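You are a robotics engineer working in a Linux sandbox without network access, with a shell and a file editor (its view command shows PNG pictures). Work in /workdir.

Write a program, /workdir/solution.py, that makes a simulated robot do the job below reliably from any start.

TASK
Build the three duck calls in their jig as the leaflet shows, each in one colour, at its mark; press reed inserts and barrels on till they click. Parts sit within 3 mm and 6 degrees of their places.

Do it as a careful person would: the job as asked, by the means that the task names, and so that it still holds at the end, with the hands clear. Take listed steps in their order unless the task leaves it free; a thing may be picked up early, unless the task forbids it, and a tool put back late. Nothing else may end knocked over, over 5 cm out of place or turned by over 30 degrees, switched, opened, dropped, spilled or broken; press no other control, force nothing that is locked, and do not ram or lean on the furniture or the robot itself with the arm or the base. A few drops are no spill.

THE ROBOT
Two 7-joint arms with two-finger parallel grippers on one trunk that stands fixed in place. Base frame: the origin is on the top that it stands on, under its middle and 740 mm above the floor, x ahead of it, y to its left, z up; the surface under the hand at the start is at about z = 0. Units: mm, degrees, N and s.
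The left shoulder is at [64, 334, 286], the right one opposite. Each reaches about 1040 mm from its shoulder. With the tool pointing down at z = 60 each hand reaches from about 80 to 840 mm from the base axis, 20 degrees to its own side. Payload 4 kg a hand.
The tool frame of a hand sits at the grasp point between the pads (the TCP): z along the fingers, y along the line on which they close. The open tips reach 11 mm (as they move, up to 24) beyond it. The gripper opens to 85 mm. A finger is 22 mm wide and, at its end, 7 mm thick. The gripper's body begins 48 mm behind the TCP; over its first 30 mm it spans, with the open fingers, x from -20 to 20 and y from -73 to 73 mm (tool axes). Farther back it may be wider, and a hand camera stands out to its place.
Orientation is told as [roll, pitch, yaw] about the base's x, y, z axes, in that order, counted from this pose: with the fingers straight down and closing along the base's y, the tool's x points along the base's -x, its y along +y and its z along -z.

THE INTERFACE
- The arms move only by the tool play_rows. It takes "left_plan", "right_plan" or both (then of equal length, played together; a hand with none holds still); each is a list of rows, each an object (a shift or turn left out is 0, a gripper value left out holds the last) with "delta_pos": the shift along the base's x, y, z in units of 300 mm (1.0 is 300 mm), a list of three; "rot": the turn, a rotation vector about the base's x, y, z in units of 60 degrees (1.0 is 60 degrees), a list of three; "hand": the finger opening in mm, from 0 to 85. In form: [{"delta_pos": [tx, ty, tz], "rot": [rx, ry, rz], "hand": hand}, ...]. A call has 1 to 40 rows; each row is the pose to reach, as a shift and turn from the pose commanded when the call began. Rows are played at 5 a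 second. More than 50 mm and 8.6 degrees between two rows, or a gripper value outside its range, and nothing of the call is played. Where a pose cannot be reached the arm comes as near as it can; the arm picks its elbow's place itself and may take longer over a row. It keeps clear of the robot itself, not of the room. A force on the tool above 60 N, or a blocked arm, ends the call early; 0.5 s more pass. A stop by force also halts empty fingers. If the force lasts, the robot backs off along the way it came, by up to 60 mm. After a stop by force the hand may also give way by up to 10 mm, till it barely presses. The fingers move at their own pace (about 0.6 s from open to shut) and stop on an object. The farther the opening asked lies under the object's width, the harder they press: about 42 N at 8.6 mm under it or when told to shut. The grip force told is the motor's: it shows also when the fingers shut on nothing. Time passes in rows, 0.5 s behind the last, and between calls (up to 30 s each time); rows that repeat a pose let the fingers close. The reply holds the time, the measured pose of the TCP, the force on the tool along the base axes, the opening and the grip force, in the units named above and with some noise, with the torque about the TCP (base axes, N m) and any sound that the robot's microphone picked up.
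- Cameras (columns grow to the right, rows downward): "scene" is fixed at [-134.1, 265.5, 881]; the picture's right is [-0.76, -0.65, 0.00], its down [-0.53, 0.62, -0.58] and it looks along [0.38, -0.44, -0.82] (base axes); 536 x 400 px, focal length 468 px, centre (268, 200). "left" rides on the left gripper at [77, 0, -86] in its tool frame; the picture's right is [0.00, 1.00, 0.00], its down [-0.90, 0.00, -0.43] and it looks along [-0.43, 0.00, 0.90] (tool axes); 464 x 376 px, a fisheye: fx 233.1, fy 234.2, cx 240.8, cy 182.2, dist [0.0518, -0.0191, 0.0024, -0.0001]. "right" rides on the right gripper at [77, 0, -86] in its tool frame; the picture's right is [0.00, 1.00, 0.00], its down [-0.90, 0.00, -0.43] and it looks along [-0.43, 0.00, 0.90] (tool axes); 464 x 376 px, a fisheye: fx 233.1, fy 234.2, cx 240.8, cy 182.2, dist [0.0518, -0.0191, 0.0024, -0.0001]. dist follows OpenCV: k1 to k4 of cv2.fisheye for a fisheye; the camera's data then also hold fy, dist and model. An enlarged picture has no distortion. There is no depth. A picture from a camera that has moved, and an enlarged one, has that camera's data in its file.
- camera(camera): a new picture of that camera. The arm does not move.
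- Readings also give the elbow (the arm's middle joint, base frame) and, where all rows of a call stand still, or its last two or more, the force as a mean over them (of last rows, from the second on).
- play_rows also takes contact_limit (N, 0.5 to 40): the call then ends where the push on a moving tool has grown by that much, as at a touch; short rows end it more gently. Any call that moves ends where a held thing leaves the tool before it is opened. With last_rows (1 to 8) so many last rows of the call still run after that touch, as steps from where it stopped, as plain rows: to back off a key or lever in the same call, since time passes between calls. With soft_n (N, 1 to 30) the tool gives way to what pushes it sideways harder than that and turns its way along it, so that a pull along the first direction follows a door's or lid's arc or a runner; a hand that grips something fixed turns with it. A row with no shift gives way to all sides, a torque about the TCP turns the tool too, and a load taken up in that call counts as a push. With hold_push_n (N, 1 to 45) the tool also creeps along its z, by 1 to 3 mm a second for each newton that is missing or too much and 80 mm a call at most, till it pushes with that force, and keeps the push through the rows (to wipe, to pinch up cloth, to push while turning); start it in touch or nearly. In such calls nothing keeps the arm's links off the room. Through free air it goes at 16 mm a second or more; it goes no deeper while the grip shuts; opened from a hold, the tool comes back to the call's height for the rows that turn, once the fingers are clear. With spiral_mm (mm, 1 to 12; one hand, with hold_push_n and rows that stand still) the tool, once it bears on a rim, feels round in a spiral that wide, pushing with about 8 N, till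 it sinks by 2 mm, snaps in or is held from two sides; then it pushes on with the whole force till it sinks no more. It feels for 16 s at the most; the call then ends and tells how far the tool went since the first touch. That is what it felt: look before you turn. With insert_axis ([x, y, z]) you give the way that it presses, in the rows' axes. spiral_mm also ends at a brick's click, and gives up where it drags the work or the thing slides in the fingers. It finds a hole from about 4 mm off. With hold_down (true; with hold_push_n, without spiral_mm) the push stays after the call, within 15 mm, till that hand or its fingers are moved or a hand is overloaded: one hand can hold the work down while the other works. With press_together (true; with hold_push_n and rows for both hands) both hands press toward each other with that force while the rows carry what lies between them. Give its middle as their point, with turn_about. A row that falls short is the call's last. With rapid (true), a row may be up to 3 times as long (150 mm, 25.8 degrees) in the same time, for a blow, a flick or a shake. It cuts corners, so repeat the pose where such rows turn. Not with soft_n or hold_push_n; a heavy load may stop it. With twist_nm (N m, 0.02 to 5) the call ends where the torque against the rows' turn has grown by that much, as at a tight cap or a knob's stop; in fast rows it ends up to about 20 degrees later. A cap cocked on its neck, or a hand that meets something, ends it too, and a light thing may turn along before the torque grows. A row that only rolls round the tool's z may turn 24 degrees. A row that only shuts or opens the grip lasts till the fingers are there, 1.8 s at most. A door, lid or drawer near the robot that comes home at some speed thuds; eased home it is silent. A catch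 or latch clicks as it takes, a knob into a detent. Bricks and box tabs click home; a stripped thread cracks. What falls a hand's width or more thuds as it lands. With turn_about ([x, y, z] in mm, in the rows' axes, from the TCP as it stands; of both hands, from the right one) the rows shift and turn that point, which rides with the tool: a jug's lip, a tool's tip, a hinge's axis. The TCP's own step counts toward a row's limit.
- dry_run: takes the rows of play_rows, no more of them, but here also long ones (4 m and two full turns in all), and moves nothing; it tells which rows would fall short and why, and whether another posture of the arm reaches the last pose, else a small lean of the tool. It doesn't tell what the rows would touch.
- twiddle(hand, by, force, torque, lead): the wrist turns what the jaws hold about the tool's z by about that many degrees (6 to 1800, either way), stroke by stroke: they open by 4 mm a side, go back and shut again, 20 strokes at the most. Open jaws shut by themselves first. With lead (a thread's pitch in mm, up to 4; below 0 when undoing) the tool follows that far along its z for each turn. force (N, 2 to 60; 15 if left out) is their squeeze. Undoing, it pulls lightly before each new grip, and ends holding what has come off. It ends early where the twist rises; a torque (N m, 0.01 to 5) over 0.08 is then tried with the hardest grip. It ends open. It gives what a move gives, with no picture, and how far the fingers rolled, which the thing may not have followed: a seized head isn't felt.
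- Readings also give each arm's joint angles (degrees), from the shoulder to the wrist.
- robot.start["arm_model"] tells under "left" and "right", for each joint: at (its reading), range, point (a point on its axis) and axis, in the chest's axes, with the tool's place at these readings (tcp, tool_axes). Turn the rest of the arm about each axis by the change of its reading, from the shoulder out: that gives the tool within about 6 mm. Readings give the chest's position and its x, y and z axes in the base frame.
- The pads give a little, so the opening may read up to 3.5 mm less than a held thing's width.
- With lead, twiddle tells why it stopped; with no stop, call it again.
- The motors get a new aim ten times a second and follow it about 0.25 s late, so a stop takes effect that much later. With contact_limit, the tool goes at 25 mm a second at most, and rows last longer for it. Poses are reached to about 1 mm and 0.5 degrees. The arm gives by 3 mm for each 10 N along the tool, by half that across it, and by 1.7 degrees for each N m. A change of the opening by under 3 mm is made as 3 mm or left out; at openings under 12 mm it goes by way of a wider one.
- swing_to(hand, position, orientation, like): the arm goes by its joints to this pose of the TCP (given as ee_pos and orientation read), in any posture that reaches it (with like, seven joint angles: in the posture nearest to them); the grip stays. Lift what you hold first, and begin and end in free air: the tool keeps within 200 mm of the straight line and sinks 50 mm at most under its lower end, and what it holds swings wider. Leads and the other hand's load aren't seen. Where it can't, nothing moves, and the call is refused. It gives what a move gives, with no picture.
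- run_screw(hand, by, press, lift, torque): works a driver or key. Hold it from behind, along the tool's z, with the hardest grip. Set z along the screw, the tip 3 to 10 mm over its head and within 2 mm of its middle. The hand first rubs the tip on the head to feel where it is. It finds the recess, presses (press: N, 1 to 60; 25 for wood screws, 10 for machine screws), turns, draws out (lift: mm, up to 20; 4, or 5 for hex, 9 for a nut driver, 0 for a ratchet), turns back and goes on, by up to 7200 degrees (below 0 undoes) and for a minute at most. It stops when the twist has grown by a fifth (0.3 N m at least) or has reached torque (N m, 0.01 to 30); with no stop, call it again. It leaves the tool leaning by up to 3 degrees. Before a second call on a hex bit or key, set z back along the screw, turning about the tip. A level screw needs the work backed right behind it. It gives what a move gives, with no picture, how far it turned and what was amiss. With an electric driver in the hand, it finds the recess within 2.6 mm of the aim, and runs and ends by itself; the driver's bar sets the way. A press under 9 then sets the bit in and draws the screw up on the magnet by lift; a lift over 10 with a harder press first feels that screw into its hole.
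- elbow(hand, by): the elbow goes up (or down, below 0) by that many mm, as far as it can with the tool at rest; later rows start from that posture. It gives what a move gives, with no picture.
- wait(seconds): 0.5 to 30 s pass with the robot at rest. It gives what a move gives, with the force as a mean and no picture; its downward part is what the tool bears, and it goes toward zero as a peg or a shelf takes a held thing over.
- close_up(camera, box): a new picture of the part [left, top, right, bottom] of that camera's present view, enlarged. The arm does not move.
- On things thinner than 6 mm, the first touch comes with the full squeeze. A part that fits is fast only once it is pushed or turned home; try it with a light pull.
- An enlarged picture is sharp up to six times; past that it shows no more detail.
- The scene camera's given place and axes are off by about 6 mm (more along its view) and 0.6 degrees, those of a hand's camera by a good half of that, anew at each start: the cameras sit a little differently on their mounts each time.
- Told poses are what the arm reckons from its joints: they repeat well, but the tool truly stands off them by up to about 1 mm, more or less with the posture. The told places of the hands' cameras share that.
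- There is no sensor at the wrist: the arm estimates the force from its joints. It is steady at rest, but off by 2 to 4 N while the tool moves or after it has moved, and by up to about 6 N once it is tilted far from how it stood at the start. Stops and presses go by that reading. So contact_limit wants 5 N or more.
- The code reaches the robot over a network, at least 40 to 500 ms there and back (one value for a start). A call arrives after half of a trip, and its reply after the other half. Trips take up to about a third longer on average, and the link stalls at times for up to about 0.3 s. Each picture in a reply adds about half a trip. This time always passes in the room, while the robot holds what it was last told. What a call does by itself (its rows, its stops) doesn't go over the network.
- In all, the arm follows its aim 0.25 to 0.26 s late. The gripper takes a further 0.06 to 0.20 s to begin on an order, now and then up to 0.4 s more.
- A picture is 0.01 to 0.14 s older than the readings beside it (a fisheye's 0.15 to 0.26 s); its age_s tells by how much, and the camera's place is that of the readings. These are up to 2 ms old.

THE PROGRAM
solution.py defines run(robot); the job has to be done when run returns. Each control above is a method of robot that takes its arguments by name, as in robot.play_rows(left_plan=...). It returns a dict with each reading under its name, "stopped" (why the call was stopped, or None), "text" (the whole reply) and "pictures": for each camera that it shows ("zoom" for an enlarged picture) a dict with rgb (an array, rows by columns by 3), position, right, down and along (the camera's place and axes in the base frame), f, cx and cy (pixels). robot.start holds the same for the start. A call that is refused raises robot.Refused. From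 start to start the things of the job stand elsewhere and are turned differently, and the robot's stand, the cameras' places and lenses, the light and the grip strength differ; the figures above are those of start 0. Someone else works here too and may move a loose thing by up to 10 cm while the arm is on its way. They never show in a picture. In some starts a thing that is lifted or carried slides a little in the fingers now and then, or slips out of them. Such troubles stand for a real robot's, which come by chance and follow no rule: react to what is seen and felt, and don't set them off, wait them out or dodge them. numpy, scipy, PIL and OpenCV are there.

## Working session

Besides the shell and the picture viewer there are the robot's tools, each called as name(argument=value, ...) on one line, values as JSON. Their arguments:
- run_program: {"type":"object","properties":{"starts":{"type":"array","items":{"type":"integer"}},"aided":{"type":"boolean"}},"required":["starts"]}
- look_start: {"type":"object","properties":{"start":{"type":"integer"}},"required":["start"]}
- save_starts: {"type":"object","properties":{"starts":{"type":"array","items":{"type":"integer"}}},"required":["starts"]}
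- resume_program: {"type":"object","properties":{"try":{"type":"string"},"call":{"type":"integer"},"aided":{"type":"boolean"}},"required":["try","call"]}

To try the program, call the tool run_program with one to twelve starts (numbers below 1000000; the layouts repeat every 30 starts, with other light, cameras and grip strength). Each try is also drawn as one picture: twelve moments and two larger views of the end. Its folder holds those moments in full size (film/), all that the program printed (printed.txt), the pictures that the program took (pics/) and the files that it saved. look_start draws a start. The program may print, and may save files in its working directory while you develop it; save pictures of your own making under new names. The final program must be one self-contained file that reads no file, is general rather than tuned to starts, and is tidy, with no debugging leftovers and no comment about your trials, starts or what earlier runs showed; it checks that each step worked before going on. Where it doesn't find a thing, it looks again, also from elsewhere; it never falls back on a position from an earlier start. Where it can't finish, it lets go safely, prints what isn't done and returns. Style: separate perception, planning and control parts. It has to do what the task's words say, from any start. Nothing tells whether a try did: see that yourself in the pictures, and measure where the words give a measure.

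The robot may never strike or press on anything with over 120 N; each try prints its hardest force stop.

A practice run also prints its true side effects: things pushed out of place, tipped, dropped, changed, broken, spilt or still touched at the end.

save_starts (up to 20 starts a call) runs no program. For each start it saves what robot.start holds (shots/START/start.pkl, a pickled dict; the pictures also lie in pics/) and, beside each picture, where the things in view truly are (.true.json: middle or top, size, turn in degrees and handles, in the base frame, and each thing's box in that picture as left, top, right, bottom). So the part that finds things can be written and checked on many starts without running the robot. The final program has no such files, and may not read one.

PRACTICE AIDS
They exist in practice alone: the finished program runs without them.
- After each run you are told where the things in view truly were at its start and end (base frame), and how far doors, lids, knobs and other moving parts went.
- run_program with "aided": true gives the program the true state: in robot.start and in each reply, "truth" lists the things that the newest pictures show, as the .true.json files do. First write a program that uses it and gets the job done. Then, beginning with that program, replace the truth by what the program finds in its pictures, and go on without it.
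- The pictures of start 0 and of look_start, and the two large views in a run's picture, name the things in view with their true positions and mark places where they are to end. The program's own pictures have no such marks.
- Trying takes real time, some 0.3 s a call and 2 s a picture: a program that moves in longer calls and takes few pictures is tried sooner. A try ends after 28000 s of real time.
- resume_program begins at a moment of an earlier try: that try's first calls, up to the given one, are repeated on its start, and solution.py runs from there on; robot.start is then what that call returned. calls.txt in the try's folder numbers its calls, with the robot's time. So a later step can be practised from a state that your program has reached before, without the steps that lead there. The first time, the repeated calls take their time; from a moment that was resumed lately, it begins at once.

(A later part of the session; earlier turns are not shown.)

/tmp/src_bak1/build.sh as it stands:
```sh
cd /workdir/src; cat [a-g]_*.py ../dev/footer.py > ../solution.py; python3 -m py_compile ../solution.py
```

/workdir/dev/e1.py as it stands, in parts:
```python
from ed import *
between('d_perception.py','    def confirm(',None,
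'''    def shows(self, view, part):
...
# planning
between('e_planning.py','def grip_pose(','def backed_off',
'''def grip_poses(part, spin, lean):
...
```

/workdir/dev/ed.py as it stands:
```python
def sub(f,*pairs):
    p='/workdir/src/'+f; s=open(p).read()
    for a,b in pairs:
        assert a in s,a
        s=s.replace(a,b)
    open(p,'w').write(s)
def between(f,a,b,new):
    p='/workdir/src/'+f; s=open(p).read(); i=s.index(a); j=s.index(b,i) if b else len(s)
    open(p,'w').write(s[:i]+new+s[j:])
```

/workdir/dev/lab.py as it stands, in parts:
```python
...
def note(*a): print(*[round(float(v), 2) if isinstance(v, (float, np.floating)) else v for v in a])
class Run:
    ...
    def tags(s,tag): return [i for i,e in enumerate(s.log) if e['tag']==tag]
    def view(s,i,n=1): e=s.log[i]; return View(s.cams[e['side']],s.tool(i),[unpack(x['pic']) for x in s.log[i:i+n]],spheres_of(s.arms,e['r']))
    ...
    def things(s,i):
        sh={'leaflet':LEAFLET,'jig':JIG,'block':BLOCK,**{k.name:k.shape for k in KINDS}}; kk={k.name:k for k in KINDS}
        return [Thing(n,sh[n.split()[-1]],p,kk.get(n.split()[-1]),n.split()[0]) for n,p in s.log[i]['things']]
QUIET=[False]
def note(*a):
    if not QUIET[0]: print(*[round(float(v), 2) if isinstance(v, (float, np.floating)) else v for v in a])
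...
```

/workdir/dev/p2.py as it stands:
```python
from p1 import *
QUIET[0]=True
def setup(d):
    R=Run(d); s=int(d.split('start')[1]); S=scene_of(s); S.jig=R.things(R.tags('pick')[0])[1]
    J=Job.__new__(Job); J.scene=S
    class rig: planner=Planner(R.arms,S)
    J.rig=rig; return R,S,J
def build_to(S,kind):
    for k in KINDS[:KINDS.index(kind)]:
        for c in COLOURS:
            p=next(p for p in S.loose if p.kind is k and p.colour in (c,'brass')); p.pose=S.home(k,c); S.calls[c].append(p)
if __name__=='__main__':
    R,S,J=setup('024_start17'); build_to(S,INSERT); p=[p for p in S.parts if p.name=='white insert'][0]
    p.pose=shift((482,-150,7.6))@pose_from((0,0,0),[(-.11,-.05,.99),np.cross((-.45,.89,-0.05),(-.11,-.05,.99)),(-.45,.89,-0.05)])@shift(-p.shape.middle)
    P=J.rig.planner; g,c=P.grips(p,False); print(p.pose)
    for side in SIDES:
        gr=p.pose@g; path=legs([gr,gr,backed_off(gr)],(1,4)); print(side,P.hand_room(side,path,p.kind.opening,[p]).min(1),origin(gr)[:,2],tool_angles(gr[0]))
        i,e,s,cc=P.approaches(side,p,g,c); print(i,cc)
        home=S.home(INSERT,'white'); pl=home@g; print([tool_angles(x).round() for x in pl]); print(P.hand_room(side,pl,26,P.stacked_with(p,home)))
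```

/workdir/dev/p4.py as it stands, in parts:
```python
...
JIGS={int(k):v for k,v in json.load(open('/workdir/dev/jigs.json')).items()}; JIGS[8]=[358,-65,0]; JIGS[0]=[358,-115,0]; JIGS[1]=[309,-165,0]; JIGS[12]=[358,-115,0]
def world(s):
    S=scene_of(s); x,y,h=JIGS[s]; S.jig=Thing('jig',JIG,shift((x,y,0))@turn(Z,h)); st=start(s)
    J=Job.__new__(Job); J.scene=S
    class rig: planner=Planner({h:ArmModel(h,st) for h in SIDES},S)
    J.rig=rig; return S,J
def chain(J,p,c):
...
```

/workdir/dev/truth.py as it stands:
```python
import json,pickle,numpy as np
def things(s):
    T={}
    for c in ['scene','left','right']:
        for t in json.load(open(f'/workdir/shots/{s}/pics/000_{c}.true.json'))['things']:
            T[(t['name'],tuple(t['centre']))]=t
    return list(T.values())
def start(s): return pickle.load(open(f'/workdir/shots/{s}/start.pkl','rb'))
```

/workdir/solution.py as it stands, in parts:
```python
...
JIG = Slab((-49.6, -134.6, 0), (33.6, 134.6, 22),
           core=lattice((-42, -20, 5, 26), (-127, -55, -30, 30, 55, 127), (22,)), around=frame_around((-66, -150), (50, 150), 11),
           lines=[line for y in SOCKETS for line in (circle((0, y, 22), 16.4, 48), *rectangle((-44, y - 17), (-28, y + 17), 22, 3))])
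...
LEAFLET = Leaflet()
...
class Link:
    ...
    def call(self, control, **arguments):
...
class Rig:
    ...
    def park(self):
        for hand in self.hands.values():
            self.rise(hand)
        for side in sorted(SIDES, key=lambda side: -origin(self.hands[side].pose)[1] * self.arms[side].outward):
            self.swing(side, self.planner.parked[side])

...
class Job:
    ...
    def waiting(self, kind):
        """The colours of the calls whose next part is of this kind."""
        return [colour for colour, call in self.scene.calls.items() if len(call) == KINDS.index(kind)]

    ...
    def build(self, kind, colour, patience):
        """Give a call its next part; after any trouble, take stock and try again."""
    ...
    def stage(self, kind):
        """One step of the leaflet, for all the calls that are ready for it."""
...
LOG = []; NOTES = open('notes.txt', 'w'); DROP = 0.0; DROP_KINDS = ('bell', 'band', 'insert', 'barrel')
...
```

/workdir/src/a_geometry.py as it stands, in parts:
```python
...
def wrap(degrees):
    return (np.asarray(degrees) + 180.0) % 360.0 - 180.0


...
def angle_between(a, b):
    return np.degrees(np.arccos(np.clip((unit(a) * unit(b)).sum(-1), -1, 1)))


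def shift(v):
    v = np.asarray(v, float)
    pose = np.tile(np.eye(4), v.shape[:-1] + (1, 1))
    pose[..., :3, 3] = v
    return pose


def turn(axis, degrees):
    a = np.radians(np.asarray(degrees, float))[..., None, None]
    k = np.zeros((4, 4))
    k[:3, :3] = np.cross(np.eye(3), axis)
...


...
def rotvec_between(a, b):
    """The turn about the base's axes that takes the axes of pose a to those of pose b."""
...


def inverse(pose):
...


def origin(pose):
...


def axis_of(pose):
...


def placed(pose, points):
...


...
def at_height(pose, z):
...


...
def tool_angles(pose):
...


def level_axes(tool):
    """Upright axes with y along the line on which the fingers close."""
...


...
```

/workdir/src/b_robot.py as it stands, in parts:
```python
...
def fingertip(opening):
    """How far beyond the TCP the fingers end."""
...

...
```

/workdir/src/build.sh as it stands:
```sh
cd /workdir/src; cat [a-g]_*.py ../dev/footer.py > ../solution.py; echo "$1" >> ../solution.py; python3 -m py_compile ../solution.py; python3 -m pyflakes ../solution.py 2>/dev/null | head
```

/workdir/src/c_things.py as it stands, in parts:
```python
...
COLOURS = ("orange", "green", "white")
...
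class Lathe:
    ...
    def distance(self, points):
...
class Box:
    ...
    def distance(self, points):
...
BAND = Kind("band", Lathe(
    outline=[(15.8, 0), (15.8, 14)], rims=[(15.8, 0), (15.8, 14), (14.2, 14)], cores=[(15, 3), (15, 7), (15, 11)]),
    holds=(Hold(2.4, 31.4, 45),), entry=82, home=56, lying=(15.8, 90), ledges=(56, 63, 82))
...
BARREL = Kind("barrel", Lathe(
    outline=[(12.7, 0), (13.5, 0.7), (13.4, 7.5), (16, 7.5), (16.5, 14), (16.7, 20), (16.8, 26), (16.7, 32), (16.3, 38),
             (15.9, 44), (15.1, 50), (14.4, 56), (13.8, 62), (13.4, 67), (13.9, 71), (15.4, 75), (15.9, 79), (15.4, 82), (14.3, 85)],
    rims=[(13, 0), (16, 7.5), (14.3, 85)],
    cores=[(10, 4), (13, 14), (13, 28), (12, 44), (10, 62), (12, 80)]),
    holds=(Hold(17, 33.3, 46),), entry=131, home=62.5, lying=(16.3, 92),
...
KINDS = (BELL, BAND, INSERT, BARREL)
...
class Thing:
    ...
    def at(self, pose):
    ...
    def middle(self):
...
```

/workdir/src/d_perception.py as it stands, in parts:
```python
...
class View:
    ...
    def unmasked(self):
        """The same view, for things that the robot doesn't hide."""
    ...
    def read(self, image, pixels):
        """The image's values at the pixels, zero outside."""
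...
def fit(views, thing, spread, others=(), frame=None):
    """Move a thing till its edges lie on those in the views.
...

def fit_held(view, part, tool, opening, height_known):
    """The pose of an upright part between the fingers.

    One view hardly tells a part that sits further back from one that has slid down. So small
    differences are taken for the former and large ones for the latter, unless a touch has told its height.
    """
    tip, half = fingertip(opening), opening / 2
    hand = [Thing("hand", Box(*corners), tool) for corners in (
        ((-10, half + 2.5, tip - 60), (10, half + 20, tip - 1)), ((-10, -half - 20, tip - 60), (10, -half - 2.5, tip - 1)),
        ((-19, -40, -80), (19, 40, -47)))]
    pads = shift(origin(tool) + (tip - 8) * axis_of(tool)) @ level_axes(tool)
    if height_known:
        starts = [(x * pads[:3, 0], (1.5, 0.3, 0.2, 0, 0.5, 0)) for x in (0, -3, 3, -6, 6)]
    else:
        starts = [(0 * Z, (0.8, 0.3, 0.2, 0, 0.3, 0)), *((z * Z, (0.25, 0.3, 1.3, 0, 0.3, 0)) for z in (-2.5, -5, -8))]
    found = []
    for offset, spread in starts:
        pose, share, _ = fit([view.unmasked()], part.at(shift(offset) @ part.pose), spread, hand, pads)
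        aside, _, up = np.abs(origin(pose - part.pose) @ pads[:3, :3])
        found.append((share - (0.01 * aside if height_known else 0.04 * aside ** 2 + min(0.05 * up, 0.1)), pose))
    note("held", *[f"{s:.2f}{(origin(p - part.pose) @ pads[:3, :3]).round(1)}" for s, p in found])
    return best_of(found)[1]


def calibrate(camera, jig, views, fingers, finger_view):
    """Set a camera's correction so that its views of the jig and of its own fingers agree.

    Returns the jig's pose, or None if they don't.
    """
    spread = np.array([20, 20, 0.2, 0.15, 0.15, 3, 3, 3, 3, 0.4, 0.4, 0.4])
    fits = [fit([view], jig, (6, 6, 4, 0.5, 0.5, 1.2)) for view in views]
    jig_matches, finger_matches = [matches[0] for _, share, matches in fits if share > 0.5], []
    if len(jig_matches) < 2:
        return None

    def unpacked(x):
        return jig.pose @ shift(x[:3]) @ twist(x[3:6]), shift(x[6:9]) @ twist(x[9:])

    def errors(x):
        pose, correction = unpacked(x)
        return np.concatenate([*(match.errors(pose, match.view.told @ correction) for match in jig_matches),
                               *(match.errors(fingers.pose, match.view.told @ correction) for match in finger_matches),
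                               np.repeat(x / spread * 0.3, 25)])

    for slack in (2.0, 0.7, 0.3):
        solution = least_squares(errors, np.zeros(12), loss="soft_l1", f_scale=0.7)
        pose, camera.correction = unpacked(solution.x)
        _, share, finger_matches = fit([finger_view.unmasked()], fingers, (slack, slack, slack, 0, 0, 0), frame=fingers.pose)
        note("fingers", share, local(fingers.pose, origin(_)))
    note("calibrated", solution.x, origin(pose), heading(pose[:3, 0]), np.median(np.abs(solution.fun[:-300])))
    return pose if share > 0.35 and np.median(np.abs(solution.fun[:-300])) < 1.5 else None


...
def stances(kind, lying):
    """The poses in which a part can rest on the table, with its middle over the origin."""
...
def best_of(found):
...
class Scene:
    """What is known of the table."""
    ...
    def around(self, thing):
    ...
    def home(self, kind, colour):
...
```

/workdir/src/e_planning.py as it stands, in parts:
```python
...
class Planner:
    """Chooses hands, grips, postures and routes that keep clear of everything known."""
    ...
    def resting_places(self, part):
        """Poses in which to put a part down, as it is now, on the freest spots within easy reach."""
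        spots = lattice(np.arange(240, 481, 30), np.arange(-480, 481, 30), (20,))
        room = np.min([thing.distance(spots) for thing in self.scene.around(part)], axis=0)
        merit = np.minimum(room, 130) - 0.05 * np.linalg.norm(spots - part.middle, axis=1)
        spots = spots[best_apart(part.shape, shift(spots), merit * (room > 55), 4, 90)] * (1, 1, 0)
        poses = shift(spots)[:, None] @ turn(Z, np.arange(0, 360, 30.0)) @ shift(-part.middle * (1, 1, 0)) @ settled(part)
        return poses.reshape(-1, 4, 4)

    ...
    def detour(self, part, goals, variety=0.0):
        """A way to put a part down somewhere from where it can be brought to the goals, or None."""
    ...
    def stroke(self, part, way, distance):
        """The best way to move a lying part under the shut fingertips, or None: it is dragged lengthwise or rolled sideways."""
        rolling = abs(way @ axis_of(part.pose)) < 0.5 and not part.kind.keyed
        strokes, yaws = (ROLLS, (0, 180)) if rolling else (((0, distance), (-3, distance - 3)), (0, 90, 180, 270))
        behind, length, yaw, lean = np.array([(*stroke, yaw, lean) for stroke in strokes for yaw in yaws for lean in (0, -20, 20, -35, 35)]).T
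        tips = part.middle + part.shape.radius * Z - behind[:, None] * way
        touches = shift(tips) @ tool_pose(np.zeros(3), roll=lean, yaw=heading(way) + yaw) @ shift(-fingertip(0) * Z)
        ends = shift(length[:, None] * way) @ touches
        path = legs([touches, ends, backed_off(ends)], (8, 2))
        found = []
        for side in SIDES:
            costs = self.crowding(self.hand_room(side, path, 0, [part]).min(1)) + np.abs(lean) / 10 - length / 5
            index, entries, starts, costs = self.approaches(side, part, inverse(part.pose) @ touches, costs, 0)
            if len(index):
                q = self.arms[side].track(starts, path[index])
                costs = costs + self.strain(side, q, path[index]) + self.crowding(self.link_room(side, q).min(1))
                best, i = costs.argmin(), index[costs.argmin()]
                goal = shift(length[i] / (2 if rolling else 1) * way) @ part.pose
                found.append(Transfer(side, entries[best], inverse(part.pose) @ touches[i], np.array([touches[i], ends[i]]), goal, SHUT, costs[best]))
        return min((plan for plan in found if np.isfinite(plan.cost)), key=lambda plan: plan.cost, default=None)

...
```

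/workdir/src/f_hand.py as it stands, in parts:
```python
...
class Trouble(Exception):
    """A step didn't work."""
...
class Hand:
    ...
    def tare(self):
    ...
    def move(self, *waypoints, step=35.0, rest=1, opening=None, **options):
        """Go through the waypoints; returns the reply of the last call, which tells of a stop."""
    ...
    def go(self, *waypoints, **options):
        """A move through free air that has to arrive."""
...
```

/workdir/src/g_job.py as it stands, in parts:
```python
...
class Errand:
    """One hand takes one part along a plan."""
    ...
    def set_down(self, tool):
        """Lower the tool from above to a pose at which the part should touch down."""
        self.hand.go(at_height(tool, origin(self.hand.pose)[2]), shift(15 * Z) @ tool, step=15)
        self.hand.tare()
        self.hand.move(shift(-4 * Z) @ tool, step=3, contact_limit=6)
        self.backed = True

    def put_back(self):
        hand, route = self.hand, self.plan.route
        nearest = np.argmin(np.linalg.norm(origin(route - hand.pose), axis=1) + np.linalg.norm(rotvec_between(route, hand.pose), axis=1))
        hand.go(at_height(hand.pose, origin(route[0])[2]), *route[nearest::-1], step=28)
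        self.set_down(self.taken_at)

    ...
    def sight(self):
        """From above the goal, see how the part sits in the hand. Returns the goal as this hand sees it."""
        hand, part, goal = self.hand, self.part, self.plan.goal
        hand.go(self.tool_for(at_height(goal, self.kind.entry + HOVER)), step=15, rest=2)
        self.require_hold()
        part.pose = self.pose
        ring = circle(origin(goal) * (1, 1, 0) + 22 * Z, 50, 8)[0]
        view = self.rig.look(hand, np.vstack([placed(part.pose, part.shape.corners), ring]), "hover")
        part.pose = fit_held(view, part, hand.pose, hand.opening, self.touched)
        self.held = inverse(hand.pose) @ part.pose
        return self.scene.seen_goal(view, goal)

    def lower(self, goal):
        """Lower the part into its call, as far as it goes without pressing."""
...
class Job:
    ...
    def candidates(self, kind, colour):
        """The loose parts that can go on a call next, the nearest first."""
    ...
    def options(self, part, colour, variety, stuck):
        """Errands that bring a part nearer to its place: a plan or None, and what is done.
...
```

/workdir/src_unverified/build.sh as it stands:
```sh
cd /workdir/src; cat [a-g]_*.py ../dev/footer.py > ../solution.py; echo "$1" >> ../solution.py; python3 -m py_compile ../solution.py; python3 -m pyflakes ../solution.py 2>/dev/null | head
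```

```bash
cd /workdir; for f in runs/03[012]*/notes.txt runs/027*/notes.txt; do awk -v f=$f '/^==/{e=$0} /^pic.*hover/{p=$2} /^bell 0.0 /{print f, p, substr(e,1,110)}' $f; done; grep -A8 " stroke " runs/031_start[57]/notes.txt | cut -c1-200
cat > dev/t41.py <<'EOF'
exec(open('/workdir/dev/lab.py').read())
QUIET[0]=True
def setup(tool,opening):
    tip, half = fingertip(opening), opening / 2
    hand = [Thing("hand", Box(*corners), tool) for corners in (
        ((-10, half + 2.5, tip - 60), (10, half + 20, tip - 1)), ((-10, -half - 20, tip - 60), (10, -half - 2.5, tip - 1)),
        ((-19, -40, -80), (19, 40, -47)))]
    return hand, shift(origin(tool) + (tip - 8) * axis_of(tool)) @ level_axes(tool)
def straight(view,part,hand,pads):
    starts = [(0 * Z, (0.8, 0.3, 0.2, 0, 0.3, 0)), *((z * Z, (0.25, 0.3, 1.3, 0, 0.3, 0)) for z in (-2.5, -5, -8))]
    return max(fit([view], part.at(shift(o) @ part.pose), s, hand, pads)[1] for o,s in starts)
def swung(view,part,hand,pads):
    out=[]
    for a in (-45,-30,-15,15,30,45):
        p=part.at(pads@turn(Y,a)@inverse(pads)@part.pose)
        pose,s,_=fit([view],p,(0.8,0.3,1.3,0,5,0),hand,pads)
        out.append((s,rotvec_between(part.pose,pose)@pads[:3,1]))
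    return out
for d in sys.argv[1:]:
    R=Run(d)
    for i in R.tags('hover'):
        tool=R.tool(i); e=R.log[i]; op=e['r'][e['side']+'_grip_width']
        part=min((t for t in R.things(i) if t.kind),key=lambda t:np.linalg.norm(t.middle-origin(tool)))
        hand,pads=setup(tool,op); v=R.view(i).unmasked(); row=[]
        for th in ((0,-20,-10,10,20) if part.kind is BARREL else (0,)):
            p=part.at(pads@turn(Y,-th)@inverse(pads)@part.pose)
            s0=straight(v,p,hand,pads); s,a=max(swung(v,p,hand,pads))
            row.append('%.2f %.2f@%3.0f'%(s0,s,a))
        print(d[-2:],i,part.name[:3],part.kind.name[:3],'%3.0f'%tool_angles(tool)[1],' | '.join(row))
EOF
python3 dev/t41.py 032_start75 032_start73 032_start74 032_start69 032_start84
```

```text
runs/031_start3/notes.txt 367 == green barrel left 9.45 put_on [  -0.     27.   -171.49] [  0.   -65.    30.08]
runs/031_start6/notes.txt 328 == green barrel left 2.65 put_on [-0.   57.   57.49] [  0.   -35.    60.07]
runs/032_start71/notes.txt 126 == orange barrel left 7.06 put_on [-0.   27.   45.38] [  0.   -65.    30.02]
runs/032_start75/notes.txt 404 == white barrel left 4.43 put_on [ -0.    57.   123.43] [   0.    -35.   -120.06]
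runs/032_start84/notes.txt 189 == green barrel left 6.11 put_on [   0.    -47.   -128.06] [-0. 45.  0.]
runs/027_start24/notes.txt 187 == green barrel left 6.1 put_on [   0.    -47.   -128.44] [-0.  45.   0.1]
runs/027_start27/notes.txt 187 == green barrel left 5.04 put_on [ -0.    26.33 145.06] [ -0.   -65.    29.92]
runs/031_start5/notes.txt:== green barrel right -6.24 stroke [  0.     0.   -18.13] [  0.     0.   -18.13]
runs/031_start5/notes.txt-pic 624 pick t 2957.7
runs/031_start5/notes.txt-other end 0.7
runs/031_start5/notes.txt-near green barrel 1.39 [-0.57  0.81  0.  ] [ 0.   -0.    0.53]
runs/031_start5/notes.txt-  heard 2962.0 None stopped in row 6 (right hand): the force on the tool changed by as much as was asked; the commanded pose now l
runs/031_start5/notes.txt-roll [0.23 0.88 0.29] [-1.  -1.5  0.1]
runs/031_start5/notes.txt-rolled [-30.07  10.38   0.29] [ 0.  -1.5  2.4]
runs/031_start5/notes.txt-pic 625 study green barrel t 2976.4
runs/031_start5/notes.txt-examine green barrel [0.89 0.46 0.38 0.38] [1.17 0.73 0.7  1.16 1.18 0.7 ] 1.24 (array([231.33,  38.01,  15.7 ]), array([-0.34, -0.94, -0.03]), array([ 0.01,  0.03, -1.  ]))
runs/031_start5/notes.txt:== green barrel right -6.17 stroke [  0.     0.   -20.07] [  0.     0.   -20.07]
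runs/031_start5/notes.txt-pic 629 pick t 3009.6
runs/031_start5/notes.txt-other end 0.79
runs/031_start5/notes.txt-near green barrel 1.5 [-0.17 -0.13  0.  ] [ 0.   -0.    0.15]
runs/031_start5/notes.txt-  heard 3013.7 None stopped in row 6 (right hand): the force on the tool changed by as much as was asked; the commanded pose now l
runs/031_start5/notes.txt-roll [0.12 0.78 0.29] [ 1.2 -1.9  4.1]
runs/031_start5/notes.txt-rolled [-29.78  11.48  -0.21] [ 2.9 -1.6  3. ]
runs/031_start5/notes.txt-pic 630 study green barrel t 3028.1
runs/031_start5/notes.txt-examine green barrel [0.89 0.52 0.41 0.39] [1.03 0.67 0.64 1.   0.68 0.59] 1.07 (array([216.62,  43.1 ,  15.  ]), array([-0.35, -0.94, -0.04]), array([ 0.01,  0.04, -1.  ]))
--
runs/031_start7/notes.txt:== green barrel left -2.58 stroke [   0.      0.   -159.05] [   0.      0.   -159.05]
runs/031_start7/notes.txt-pic 426 pick t 2120.1
runs/031_start7/notes.txt-other end 0.63
runs/031_start7/notes.txt-near green barrel 1.23 [-0.26  0.13  0.  ] [-0.   -0.   -0.16]
runs/031_start7/notes.txt-  heard 2124.5 None stopped in row 8 (left hand): the force on the tool changed by as much as was asked; the commanded pose now li
runs/031_start7/notes.txt-roll [-0.29 -0.61 -0.51] [-0.9 -0.1  2.3]
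runs/031_start7/notes.txt-rolled [-30.49 -12.21  -0.81] [ 0.6 -0.2  4.3]
runs/031_start7/notes.txt-pic 427 study green barrel t 2140.4
runs/031_start7/notes.txt-examine green barrel [0.89 0.51 0.47 0.38] [1.22 0.76 0.6  1.17 0.73 0.61] 1.19 (array([  29.5 , -195.76,   15.6 ]), array([-0.34,  0.94, -0.04]), array([ 0.01, -0.04, -1.  ]
75 63 ora bel   0 0.54 0.53@ -0
75 66 gre bel   0 0.65 0.67@ -0
75 124 gre bel  -0 0.54 0.50@ -0
75 184 whi bel -65 0.53 0.50@ -3
75 199 bra ban   0 0.68 0.65@  1
75 202 bra ban   0 0.57 0.55@  1
75 205 bra ban -15 0.70 0.64@  0
75 220 ora ins   0 0.56 0.52@ -0
75 223 gre ins  -0 0.48 0.49@ -0
75 226 whi ins  -0 0.50 0.47@  0
75 241 ora bar -45 0.62 0.68@ -8 | 0.25 0.69@-25 | 0.44 0.70@-14 | 0.63 0.66@  7 | 0.58 0.70@ 16
75 403 whi bar -35 0.19 0.22@-37 | 0.23 0.24@ 42 | 0.20 0.22@ 16 | 0.22 0.26@-27 | 0.21 0.25@-22
75 404 whi bar -35 0.17 0.20@ 15 | 0.21 0.26@ 23 | 0.23 0.21@ 34 | 0.23 0.26@ 53 | 0.21 0.17@-12
75 804 gre bar -55 0.62 0.66@ -2 | 0.31 0.68@-21 | 0.41 0.71@-13 | 0.49 0.68@  9 | 0.41 0.71@ 17
73 63 ora bel   0 0.73 0.66@ -0
73 66 gre bel   0 0.54 0.54@ -0
73 69 whi bel   0 0.70 0.66@ -0
73 147 bra ban   0 0.61 0.63@  1
73 150 bra ban -30 0.59 0.64@  0
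73 210 bra ban  -0 0.61 0.59@  0
73 225 ora ins   0 0.59 0.58@ -0
73 228 gre ins   0 0.66 0.64@  0
73 231 whi ins   0 0.45 0.43@ 17
73 299 gre bar -55 0.63 0.68@ -0 | 0.34 0.67@-23 | 0.34 0.67@-13 | 0.50 0.67@  7 | 0.43 0.73@ 21
73 302 whi bar -65 0.67 0.71@ -2 | 0.36 0.70@-22 | 0.47 0.66@-12 | 0.51 0.70@  8 | 0.38 0.66@ 18
74 63 ora bel   0 0.53 0.51@ -0
74 66 gre bel  -0 0.58 0.59@ -0
74 69 whi bel  -0 0.49 0.45@  0
74 84 bra ban   0 0.55 0.63@  1
74 87 bra ban  -0 0.61 0.64@  1
74 90 bra ban  -0 0.69 0.67@  1
74 105 ora ins  -0 0.50 0.46@  1
74 108 gre ins  -0 0.40 0.40@  7
74 111 whi ins   0 0.53 0.51@  1
74 196 ora bar -65 0.69 0.69@  3 | 0.36 0.75@-22 | 0.52 0.72@-12 | 0.50 0.75@  8 | 0.42 0.72@ 18
74 204 gre bar -45 0.68 0.74@ -3 | 0.26 0.70@-19 | 0.32 0.75@-13 | 0.49 0.70@ 11 | 0.47 0.70@ 20
74 370 whi bar -55 0.58 0.61@ -1 | 0.38 0.65@-21 | 0.50 0.67@ -9 | 0.48 0.62@  7 | 0.40 0.67@ 21
69 63 ora bel   0 0.60 0.62@ -0
69 66 gre bel  -0 0.50 0.49@  0
69 69 whi bel -29 0.44 0.45@ -1
69 84 bra ban   0 0.62 0.62@  1
69 87 bra ban -30 0.67 0.69@  1
69 90 bra ban -30 0.63 0.65@  0
69 105 ora ins  -0 0.41 0.47@  2
69 108 gre ins   0 0.48 0.44@ -2
69 111 whi ins -15 0.44 0.41@ -1
69 126 ora bar -65 0.56 0.57@ -3 | 0.38 0.69@-25 | 0.50 0.64@-14 | 0.55 0.69@  5 | 0.51 0.55@ 24
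69 129 gre bar -35 0.59 0.64@  1 | 0.26 0.64@-20 | 0.35 0.60@ -9 | 0.41 0.64@ 10 | 0.47 0.60@ 21
69 137 whi bar -45 0.56 0.61@  4 | 0.30 0.62@-18 | 0.49 0.58@ -6 | 0.55 0.61@ 14 | 0.49 0.59@ 24
84 68 ora bel   0 0.48 0.50@ -0
84 71 gre bel   0 0.63 0.60@ -0
84 74 whi bel -15 0.57 0.55@ -0
84 89 bra ban -15 0.72 0.71@  0
84 92 bra ban   0 0.67 0.62@  1
84 95 bra ban -30 0.60 0.64@  0
84 110 ora ins  -0 0.58 0.58@ -0
84 113 gre ins   0 0.58 0.56@ -0
84 116 whi ins  -0 0.57 0.60@ -0
84 186 ora bar -45 0.52 0.72@  6 | 0.34 0.71@-15 | 0.36 0.69@ -4 | 0.47 0.71@ 15 | 0.53 0.70@ 25
84 189 gre bar  45 0.81 0.43@  0 | 0.21 0.65@-20 | 0.00 0.80@-10 | 0.13 0.37@ 10 | 0.12 0.80@ 20
84 197 whi bar -45 0.61 0.58@ -3 | 0.35 0.62@-22 | 0.44 0.61@ -6 | 0.50 0.61@  7 | 0.42 0.61@ 24
```

```bash
cd /workdir; cat dev/p4.py; sed -n '/def truthworld/,/if __name__/p' dev/plantest.py | head -40
```

```text
from p2 import *
JIGS={int(k):v for k,v in json.load(open('/workdir/dev/jigs.json')).items()}; JIGS[8]=[358,-65,0]; JIGS[0]=[358,-115,0]; JIGS[1]=[309,-165,0]; JIGS[12]=[358,-115,0]
def world(s):
    S=scene_of(s); x,y,h=JIGS[s]; S.jig=Thing('jig',JIG,shift((x,y,0))@turn(Z,h)); st=start(s)
    J=Job.__new__(Job); J.scene=S
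    class rig: planner=Planner({h:ArmModel(h,st) for h in SIDES},S)
    J.rig=rig; return S,J
def chain(J,p,c):
    s=''
    for _ in range(8):
        plan,dl=next((o for o in J.options(p,c,0,False) if o[0]),(None,None))
        if plan is None: return s+f' **FAIL {p.name}{p.middle.round()}{heading(axis_of(p.pose)):.0f}**'
        s+=f"{'' if dl is Errand.put_on else dl.__name__[:3]}{plan.side[0].upper()}{plan.cost:.0f}"; p.pose=plan.goal
        if dl in (Errand.put_on,Errand.press_home): return s
        s+='>'
    return s+'**LOOP**'
if __name__=='__main__':
  mode=sys.argv[1]; rng=np.random.default_rng(int(sys.argv[2]))
  for s in map(int,sys.argv[3:]):
    if s not in JIGS: continue
    S,J=world(s); out=[]; t0=time.time()
    for k in KINDS:
        for c in COLOURS:
            P=J.candidates(k,c)
            if not P: out.append('none'); continue
            p=P[0]
            if mode!='plain' and not (mode=='move' and k is INSERT):
              for _ in range(500):
                if mode=='move': a=rng.uniform(0,360); pose=shift(rng.uniform(50,100)*np.array([np.cos(a),np.sin(a),0]))@p.pose
                else:
                    m=p.middle*(1,1,0); m=m+rng.uniform()*(origin(S.home(k,c))*(1,1,0)-m)+rng.normal(size=3)*(60,60,0)
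                    pose=shift(m)@turn(Z,rng.uniform(0,360))@stances(k,True)[0]@turn(Z,rng.uniform(0,360))
                H=placed(pose,k.shape.hull); gap=min(t.distance(H).min() for t in S.around(p))
                if gap>(8 if mode=='move' else 0) and min(np.hypot(H[:,0]-60,abs(H[:,1])-335).min(),np.hypot(H[:,0],H[:,1]).min())>(58 if mode=='move' else 48): p.pose=pose; break
            out.append(chain(J,p,c)); p.pose=S.home(k,c); S.calls[c].append(p)
    print(s,*out,f'{time.time()-t0:.0f}s',flush=True)
def truthworld(T):
    W=[]
    for t in T:
        n=t['name']; c=np.array(t['centre'],float); col=n.split()[0]
        if 'leaflet' in n: W.append(Thing('leaflet',LEAFLET,shift(c*(1,1,0))@turn(Z,t['yaw']+90)@shift((-96,0,0))@LEAFLET.STANCE,berth=8))
        elif 'block' in n: W.append(Thing('block',BLOCK,shift(c*(1,1,0))@turn(Z,t['yaw']+90)))
        else:
            k={'bell':BELL,'band':BAND,'insert':INSERT,'barrel':BARREL}[n.split()[-1]]
            P=shift(c)@turn(Z,t['yaw']+(90 if k is INSERT else 0))@turn(Y,t['tilt'])@shift(-k.shape.length/2*Z)
            W.append(Thing(n,k.shape,P,k,col if k is not BAND else 'brass'))
    return W
if __name__=='__main__':
```

```bash
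cd /workdir; awk '$2>1881 && $2<1916' runs/032_start75/calls.txt; cat > /tmp/a.py <<'EOF'
exec(open('/workdir/dev/lab.py').read())
R=Run('032_start75')
for i in (349,350):
    e=R.log[i]; print(i,e['side'],{k:v for k,v in e['r'].items() if k.startswith('right') and ('joint' in k or 'ee' in k or 'orient' in k)})
print([(t.name,t.middle.round()) for t in R.things(349)])
print(R.arms['right'].limits.T)
EOF
python3 /tmp/a.py
```

```text
976 1882.4 s play_rows
977 1882.7 s close_up
978 1884.9 s play_rows
979 1887.4 s play_rows
980 1888.7 s play_rows
981 1890.3 s play_rows
982 1892.0 s play_rows
983 1893.5 s play_rows
984 1900.1 s play_rows
985 1903.4 s play_rows
986 1910.4 s play_rows
987 1912.0 s play_rows
988 1914.2 s play_rows
989 1915.8 s play_rows
349 right {'right_ee_pos': [154.3, 38.7, 92.6], 'right_orientation': [-0.1, -18.2, -98.6], 'right_joint angles': [74.9, 38.5, -2.7, 98.2, 3.3, 61.5, 2.1], "right joints allow a turn about the tool's z of": [190.0, -230.0]}
350 left {'right_ee_pos': [190.1, -619.9, 380.0], 'right_orientation': [0.1, -0.2, 60.2], 'right_joint angles': [-51.6, 0.3, 14.7, 92.8, -0.2, 87.1, -53.5]}
[('leaflet', array([684., -13.,  93.])), ('jig', array([350., -15.,  22.])), ('reed block', array([446., 219.,  20.])), ('orange bell', array([358.,  70.,  45.])), ('green bell', array([358., -15.,  45.])), ('white bell', array([ 357., -100.,   45.])), ('brass band', array([358., -15.,  63.])), ('brass band', array([ 357., -100.,   63.])), ('brass band', array([358.,  70.,  63.])), ('orange insert', array([358.,  70.,  95.])), ('green insert', array([358., -15.,  95.])), ('white insert', array([ 357., -100.,   95.])), ('orange barrel', array([358.,  70., 105.])), ('green barrel', array([149.,   3.,  16.])), ('white barrel', array([ 434., -435.,   16.]))]
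[[-175. -126. -175.    2. -175. -117. -175.]
 [ 175.  126.  175.  145.  175.  117.  175.]]
```

```bash
cd /workdir; ls runs/032_start75 runs/032_start75/film | head -40; ls runs/032_start75/pics | wc -l; cat > /tmp/a.py <<'EOF'
exec(open('/workdir/dev/lab.py').read())
R=Run('032_start75')
def scene_at(R,i):
    e=R.log[i]; S=Scene(); T=R.things(i)
    S.leaflet=[t for t in T if t.name=='leaflet'][0]; S.leaflet.berth=8; S.jig=[t for t in T if t.name=='jig'][0]; S.block=([t for t in T if t.name=='reed block'] or [None])[0]
    for p,(pose,pr) in zip(S.parts,e['parts']): p.pose,p.pressed=pose,pr
    S.calls={c:[S.parts[k] for k in v] for c,v in e['calls'].items()}; S.sockets=e['sockets']; return S
S=scene_at(R,349); P=Planner(R.arms,S); p=[p for p in S.parts if p.name=='green barrel'][0]
goals=S.home(BARREL,'green')@turn(Z,np.arange(0,360,30.))
for k in range(6):
    pl=P.detour(p,goals,4.0)
    print(pl.side,pl.cost,tool_angles(p.pose@pl.grip),tool_angles(pl.goal@pl.grip),origin(pl.goal@pl.grip),origin(pl.route[[0,6,12]]).round().tolist())
EOF
python3 /tmp/a.py; grep -n "def scene_at" -A8 dev/lab.py | head -12
```

```text
runs/032_start75:
calls.txt
film
film.png
log.pkl
notes.txt
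pics
printed.txt
solution.py

runs/032_start75/film:
00_0s.png
01_83s.png
02_226s.png
03_578s.png
04_996s.png
05_1359s.png
06_1859s.png
07_2559s.png
08_3340s.png
09_4110s.png
10_4794s.png
11_5318s.png
2178
right 11.413950201943228 [ 0.   18.   81.19] [ 0.   18.   21.19] [255.77 246.12  30.58] [[151.0, 19.0, 190.0], [204.0, 133.0, 190.0], [256.0, 246.0, 190.0]]
right 10.209072558630998 [  0.   -18.   -98.81] [ -0.   -18.    21.19] [224.23 233.88  30.58] [[151.0, 19.0, 190.0], [188.0, 127.0, 190.0], [224.0, 234.0, 190.0]]
right 12.404665928239213 [ 0.   18.   81.19] [ 0.   18.   21.19] [255.77 246.12  30.58] [[151.0, 19.0, 190.0], [204.0, 133.0, 190.0], [256.0, 246.0, 190.0]]
right 13.24146144786893 [ 0.   18.   81.19] [ 0.   18.   21.19] [255.77 246.12  30.58] [[151.0, 19.0, 190.0], [204.0, 133.0, 190.0], [256.0, 246.0, 190.0]]
right 9.571055002962625 [  0.   -18.   -98.81] [ -0.   -18.    21.19] [224.23 233.88  30.58] [[151.0, 19.0, 190.0], [188.0, 127.0, 190.0], [224.0, 234.0, 190.0]]
right 11.704280903797873 [ 0.   18.   81.19] [ 0.   18.   21.19] [255.77 246.12  30.58] [[151.0, 19.0, 190.0], [204.0, 133.0, 190.0], [256.0, 246.0, 190.0]]
61:def scene_at(R,i):
62-    e=R.log[i]; S=Scene(); S.sockets=e['sockets']
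63-    for t in R.things(i):
64-        if t.name=='leaflet': S.leaflet=t; t.berth=8
65-        if t.name=='jig': S.jig=t
66-        if t.name=='reed block': S.block=t
67-    for p,(pose,pr) in zip(S.parts,e['parts']): p.pose,p.pressed=pose,pr
68-    S.calls={c:[S.parts[k] for k in v] for c,v in e['calls'].items()}
69-    return S
```

```bash
cd /workdir; grep -l "short: None" runs/*/printed.txt; cat > /tmp/e.py <<'EOF'
import sys; sys.path.insert(0,'/workdir/dev')
from ed import *
between('d_perception.py','def fit_held(','def calibrate(','''def fit_held(view, part, tool, opening, height_known):
    """The pose of an upright part between the fingers, or None if it has swung round in them.

    One view hardly tells a part that sits further back from one that has slid down. So small
    differences are taken for the former and large ones for the latter, unless a touch has told its height.
    """
    views, tip, half = [view.unmasked()], fingertip(opening), opening / 2
    hand = [Thing("hand", Box(*corners), tool) for corners in (
        ((-10, half + 2.5, tip - 60), (10, half + 20, tip - 1)), ((-10, -half - 20, tip - 60), (10, -half - 2.5, tip - 1)),
        ((-19, -40, -80), (19, 40, -47)))]
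    pads = shift(origin(tool) + (tip - 8) * axis_of(tool)) @ level_axes(tool)
    if height_known:
        starts = [(x * pads[:3, 0], (1.5, 0.3, 0.2, 0, 0.5, 0)) for x in (0, -3, 3, -6, 6)]
    else:
        starts = [(0 * Z, (0.8, 0.3, 0.2, 0, 0.3, 0)), *((z * Z, (0.25, 0.3, 1.3, 0, 0.3, 0)) for z in (-2.5, -5, -8))]
    found, upright = [], 0.0
    for offset, spread in starts:
        pose, share, _ = fit(views, part.at(shift(offset) @ part.pose), spread, hand, pads)
        aside, _, up = np.abs(origin(pose - part.pose) @ pads[:3, :3])
        found.append((share - (0.01 * aside if height_known else 0.04 * aside ** 2 + min(0.05 * up, 0.1)), pose))
        upright = max(upright, share)
    note("held", *[f"{s:.2f}{(origin(p - part.pose) @ pads[:3, :3]).round(1)}" for s, p in found])
    swings = pads @ turn(Y, np.arange(-105, 106, 15.0)) @ inverse(pads) @ part.pose
    fits = [fit(views, part.at(pose), (0.8, 0.3, 1.3, 0, 5, 0), hand, pads) for pose in swings]
    share, pose = best_of((share, pose) for pose, share, _ in fits)
    note("swing", upright, share, angle_between(axis_of(pose), Z))
    swung = share > upright + 0.08 and angle_between(axis_of(pose), Z) > 12
    return None if swung or upright < 0.24 else best_of(found)[1]


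''')
sub('g_job.py',
('''        part.pose = fit_held(view, part, hand.pose, hand.opening, self.touched)
        self.held = inverse(hand.pose) @ part.pose
''','''        seen = fit_held(view, part, hand.pose, hand.opening, self.touched)
        if seen is None:
            raise Trouble(f"the {part.name} has turned in the fingers")
        self.held = inverse(hand.pose) @ seen
'''),
('''        """Lower the tool from above to a pose at which the part should touch down."""
        self.hand.go(at_height(tool, origin(self.hand.pose)[2]), shift(15 * Z) @ tool, step=15)
        self.hand.tare()
        self.hand.move(shift(-4 * Z) @ tool, step=3, contact_limit=6)
        self.backed = True
''','''        """Lower the tool from above till the part touches down. It should at this pose, but may hang lower."""
        self.hand.move(at_height(tool, origin(self.hand.pose)[2]), shift(60 * Z) @ tool, step=15)
        self.hand.tare()
        for _ in range(2):
            self.hand.move(shift(-4 * Z) @ tool, step=3, contact_limit=6)
        note("set down", origin(self.hand.pose - tool), self.hand.push)
        self.backed = True
'''),
('''        hand.go(at_height(hand.pose, origin(route[0])[2]), *route[nearest::-1], step=28)
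''','''        hand.move(at_height(hand.pose, origin(route[0])[2]), *route[nearest::-1], step=28)
'''))
sub('e_planning.py',
('''        room = np.min([thing.distance(spots) for thing in self.scene.around(part)], axis=0)
''','''        spots = spots[np.all([np.hypot(*(spots - arm.shoulder).T[:2]) > 270 for arm in self.arms.values()], axis=0)]
        room = np.min([thing.distance(spots) for thing in self.scene.around(part)], axis=0)
'''),
('''        behind, length, yaw, lean = np.array([(*stroke, yaw, lean) for stroke in strokes for yaw in yaws for lean in (0, -20, 20, -35, 35)]).T
        tips = part.middle + part.shape.radius * Z - behind[:, None] * way
''','''        leans = (0, -20, 20, -35, 35, -48, 48, -58, 58)
        behind, length, yaw, lean = np.array([(*stroke, yaw, lean) for stroke in strokes for yaw in yaws for lean in leans]).T
        tips = part.middle + (part.shape.radius + 6 * np.abs(np.sin(np.radians(lean))))[:, None] * Z - behind[:, None] * way
'''))
EOF
python3 /tmp/e.py; cat > dev/p5.py <<'EOF'
from p4 import *
rng=np.random.default_rng(int(sys.argv[1])); kinds=[k for k in KINDS if k.name in sys.argv[2].split(',')]; WHERE=sys.argv[3]
for s in map(int,sys.argv[4:]):
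    if s not in JIGS: continue
    S,J=world(s); out=[]; t0=time.time()
    for k in KINDS:
        for c in COLOURS:
            P=J.candidates(k,c)
            if not P: continue
            p=P[0]
            if k in kinds:
                ctr=np.array({'right':(64,-334,0),'left':(64,334,0),'mast':(0,0,0)}[WHERE],float)
                for _ in range(3000):
                    a=rng.uniform(-110,110); m=ctr+rng.uniform(50,110)*np.array([np.cos(np.radians(a)),np.sin(np.radians(a)),0])
                    h=rng.uniform(0,360); pose=shift(m)@turn(Z,h)@stances(k,k is not BAND or rng.random()<.3)[0]@turn(Z,rng.uniform(0,360))
                    H=placed(pose,k.shape.hull); gap=min(t.distance(H).min() for t in S.around(p))
                    if gap>0 and 46<np.hypot(*(H-ctr).T[:2]).min()<52: p.pose=pose; break
                out.append(f'[a{a:.0f} h{wrap(h-a):.0f}] '+chain(J,p,c))
            p.pose=S.home(k,c); S.calls[c].append(p)
    print(s,*out,f'{time.time()-t0:.0f}s',flush=True)
EOF
cd dev; (timeout 570 python3 p5.py 1 barrel right 2 3 5 6 7 9 13 > /tmp/o1.txt 2>&1 &) ; cat > /tmp/a.py <<'EOF'
exec(open('/workdir/dev/lab.py').read())
R=Run('032_start75')
for i in (403,404,241):
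    tool=R.tool(i); e=R.log[i]; op=e['r'][e['side']+'_grip_width']
    part=min((t for t in R.things(i) if t.kind),key=lambda t:np.linalg.norm(t.middle-origin(tool)))
    t0=time.time(); print(fit_held(R.view(i),part,tool,op,False) is None,time.time()-t0)
R=Run('032_start73'); S=scene_at(R,472); J=Job.__new__(Job); J.scene=S
class rig: planner=Planner(R.arms,S)
J.rig=rig; p=[p for p in S.parts if p.name=='orange barrel'][0]
for _ in range(6):
    t0=time.time(); plan,act=next((o for o in J.options(p,'orange',0,False) if o[0]),(None,None))
    if plan is None: print('none'); break
    print(act.__name__,plan.side,plan.cost,tool_angles(p.pose@plan.grip),p.at(plan.goal).middle,time.time()-t0); p.pose=plan.goal
    if act is Errand.put_on: break
EOF
python3 /tmp/a.py; sleep 240; cat /tmp/o1.txt
```

```text
runs/021_start4/printed.txt
runs/032_start75/printed.txt
held 0.11[ 0.9  0.2 -0. ] 0.05[-0.   0.6 -3.3] 0.06[ 0.  -0.7 -7.9] 0.09[ 0.  -0.7 -9.1]
swing 0.19 0.24 74.72
True 1.6281921863555908
held 0.10[ 0.3  0.3 -0. ] 0.07[-0.   0.5 -3.2] 0.07[-0.   0.2 -5. ] 0.06[ 0.   0.4 -7.9]
swing 0.17 0.33 76.56
True 1.702272653579712
held 0.59[0.8 0.2 0.1] 0.54[0.1 0.1 0.6] 0.23[-0.   0.2 -4.5] 0.25[-0.   0.1 -4.3]
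swing 0.62 0.68 7.82
False 0.8926022052764893
stroke right 8.525111405260121 [-48.     0.   163.34] [ 125.5  -395.55   16.3 ] 0.458024263381958
lay_down right 16.123466426857316 [  -0.     47.   -106.66] [ 480.  -480.    16.3] 3.356316089630127
put_on right 3.32368215497704 [  -0.     47.   -106.66] [307.99  19.74 105.  ] 0.2912170886993408
2 [a87 h125] strL6>layL13>R5 [a-87 h-136] layR14>R1 [a-106 h106]  **FAIL white barrel[  45. -399.   16.]-0** 26s
3 [a-78 h178] layR12>L3 [a-84 h118] strR10>layR19>L3 [a37 h21] L6 11s
5 [a-71 h142] layR13>L2 [a-63 h163] layR11>R3 [a93 h-35] strL-3>L9 10s
6 [a108 h-156] strL7>strL5>layL8>R2 [a-75 h-172] layR12>L3 [a-32 h95] strL10>strL7>strL5>strL3>layR16>L2 31s
7 [a50 h-126] layL15>R5 [a87 h-92] strL-3>R5 [a42 h85] strL-1>layR12>L3 16s
9 [a-15 h-110] strL7>strL4>strL2>layL12>R4 [a47 h-18] L2 [a55 h12] L6 21s
13 [a-50 h24] R13 [a-42 h111] strR10>layR19>L1 [a-86 h-151] layR13>R5 9s
```

```bash
cd /workdir; cat > dev/mkresume.py <<'EOF'
"""mkresume.py RUN PIC: dev solution.py that continues the job with the scene logged at that picture"""
exec(open('/workdir/dev/lab.py').read())
import base64,zlib,subprocess
R=Run(sys.argv[1]); i=int(sys.argv[2]); e=R.log[i]
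st={k:v for k,v in R.start.items() if k not in ('truth','text')}
st['pictures']={k:{**p,'rgb':np.zeros_like(p['rgb'])} for k,p in st['pictures'].items()}
blob=base64.b85encode(zlib.compress(pickle.dumps((st,{k:e[k] for k in ('things','parts','calls','sockets')},{h:(c.table,c.correction) for h,c in R.cams.items()})))).decode()
subprocess.run(['sh','/workdir/src/build.sh',sys.argv[3] if len(sys.argv)>3 else ''])
open('/workdir/solution.py','a').write(f'''
import base64, zlib
ST, E, CAMS = pickle.loads(zlib.decompress(base64.b85decode({blob!r})))
def _run(robot):
    class P:
        start = ST; Refused = robot.Refused
        def __getattr__(s, k): return getattr(robot, k)
    J = Job(P()); S = J.scene; J.rig.link.call('wait', seconds=0.5)
    for h, c in J.rig.cameras.items(): c.table, c.correction = CAMS[h]
    T = dict(E['things']); S.leaflet = Thing('leaflet', LEAFLET, T['leaflet'], berth=8); S.jig = Thing('jig', JIG, T['jig']); S.sockets = E['sockets']
    for p, (pose, pr) in zip(S.parts, E['parts']): p.pose, p.pressed = pose, pr
    S.calls = {{c: [S.parts[k] for k in v] for c, v in E['calls'].items()}}; J.stocktaker.calibrated = True
    J.rig.park()
    for kind in KINDS:
        if J.waiting(kind): J.stage(kind)
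    J.rig.park(); print({{c: len(v) for c, v in S.calls.items()}})
def run(robot):
    global RANDOM
    RANDOM = np.random.default_rng(1)
    try: _run(robot)
    except Exception: note(traceback.format_exc()); print(traceback.format_exc()[-200:])
    pickle.dump((ST, LOG), open('log.pkl', 'wb'))
''')
EOF
python3 dev/mkresume.py 032_start73 294; awk '$2>1326 && $2<1338' runs/032_start73/calls.txt; cd dev; (timeout 1500 python3 p5.py 2 bell,band,insert right 2 3 5 6 > /tmp/o2.txt 2>&1; timeout 1500 python3 p5.py 3 bell,band,insert,barrel mast 2 3 5 6 > /tmp/o3.txt 2>&1 &) > /dev/null 2>&1 &
```

```text
743 1327.2 s play_rows
744 1328.8 s play_rows
745 1330.8 s play_rows
746 1332.0 s play_rows
747 1334.8 s swing_to
748 1337.3 s swing_to
```

resume_program(try="032_start73", call=745)

```text
start 73: the program ran to its end; ended at 1808 s after 274 calls; force stops 0; side effects: none; picture: runs/033_start73/film.png
truly, at the start (base frame, mm): orange call bell middle [230.0, 135.0, 37.0], turned -142.0 degrees; brass band middle [442.0, -213.0, 7.0], turned 163.0 degrees; green call bell middle [101.0, 109.0, 37.0], turned 50.0 degrees; brass band middle [60.0, -223.0, 7.0], turned -176.0 degrees; white call bell middle [393.0, 40.0, 37.0], turned -124.0 degrees; brass band middle [69.0, -442.0, 7.0], turned -114.0 degrees; orange reed insert middle [385.0, 112.0, 39.0], turned -61.0 degrees; orange call barrel middle [225.0, -341.0, 16.0], turned 13.0 degrees; green reed insert middle [362.0, 155.0, 39.0], turned -61.0 degrees; green call barrel middle [391.0, -356.0, 16.0], turned 153.0 degrees; white reed insert middle [339.0, 197.0, 39.0], turned -61.0 degrees; white call barrel middle [208.0, -79.0, 16.0], turned 123.0 degrees; duck call set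 leaflet middle [596.0, -121.0, 133.0], turned -87.0 degrees; reed block middle [362.0, 155.0, 10.0], turned -61.0 degrees
truly, at the end (base frame, mm): orange call bell middle [308.0, 20.0, 45.0], turned -143.0 degrees; brass band middle [308.0, 21.0, 63.0], turned 169.0 degrees; green call bell middle [308.0, -65.0, 45.0], turned 51.0 degrees; brass band middle [308.0, -66.0, 63.0], turned -179.0 degrees; white call bell middle [308.0, -150.0, 45.0], turned -124.0 degrees; brass band middle [307.0, -149.0, 63.0], turned -95.0 degrees; orange reed insert middle [308.0, 20.0, 95.0], turned -91.0 degrees; orange call barrel middle [308.0, 20.0, 105.0], turned 126.0 degrees; green reed insert middle [308.0, -65.0, 95.0], turned -90.0 degrees; green call barrel middle [308.0, -65.0, 105.0], turned 29.0 degrees; white reed insert middle [308.0, -150.0, 95.0], turned -89.0 degrees; white call barrel middle [308.0, -150.0, 105.0], turned -60.0 degrees
{'orange': 4, 'green': 4, 'white': 4}
```

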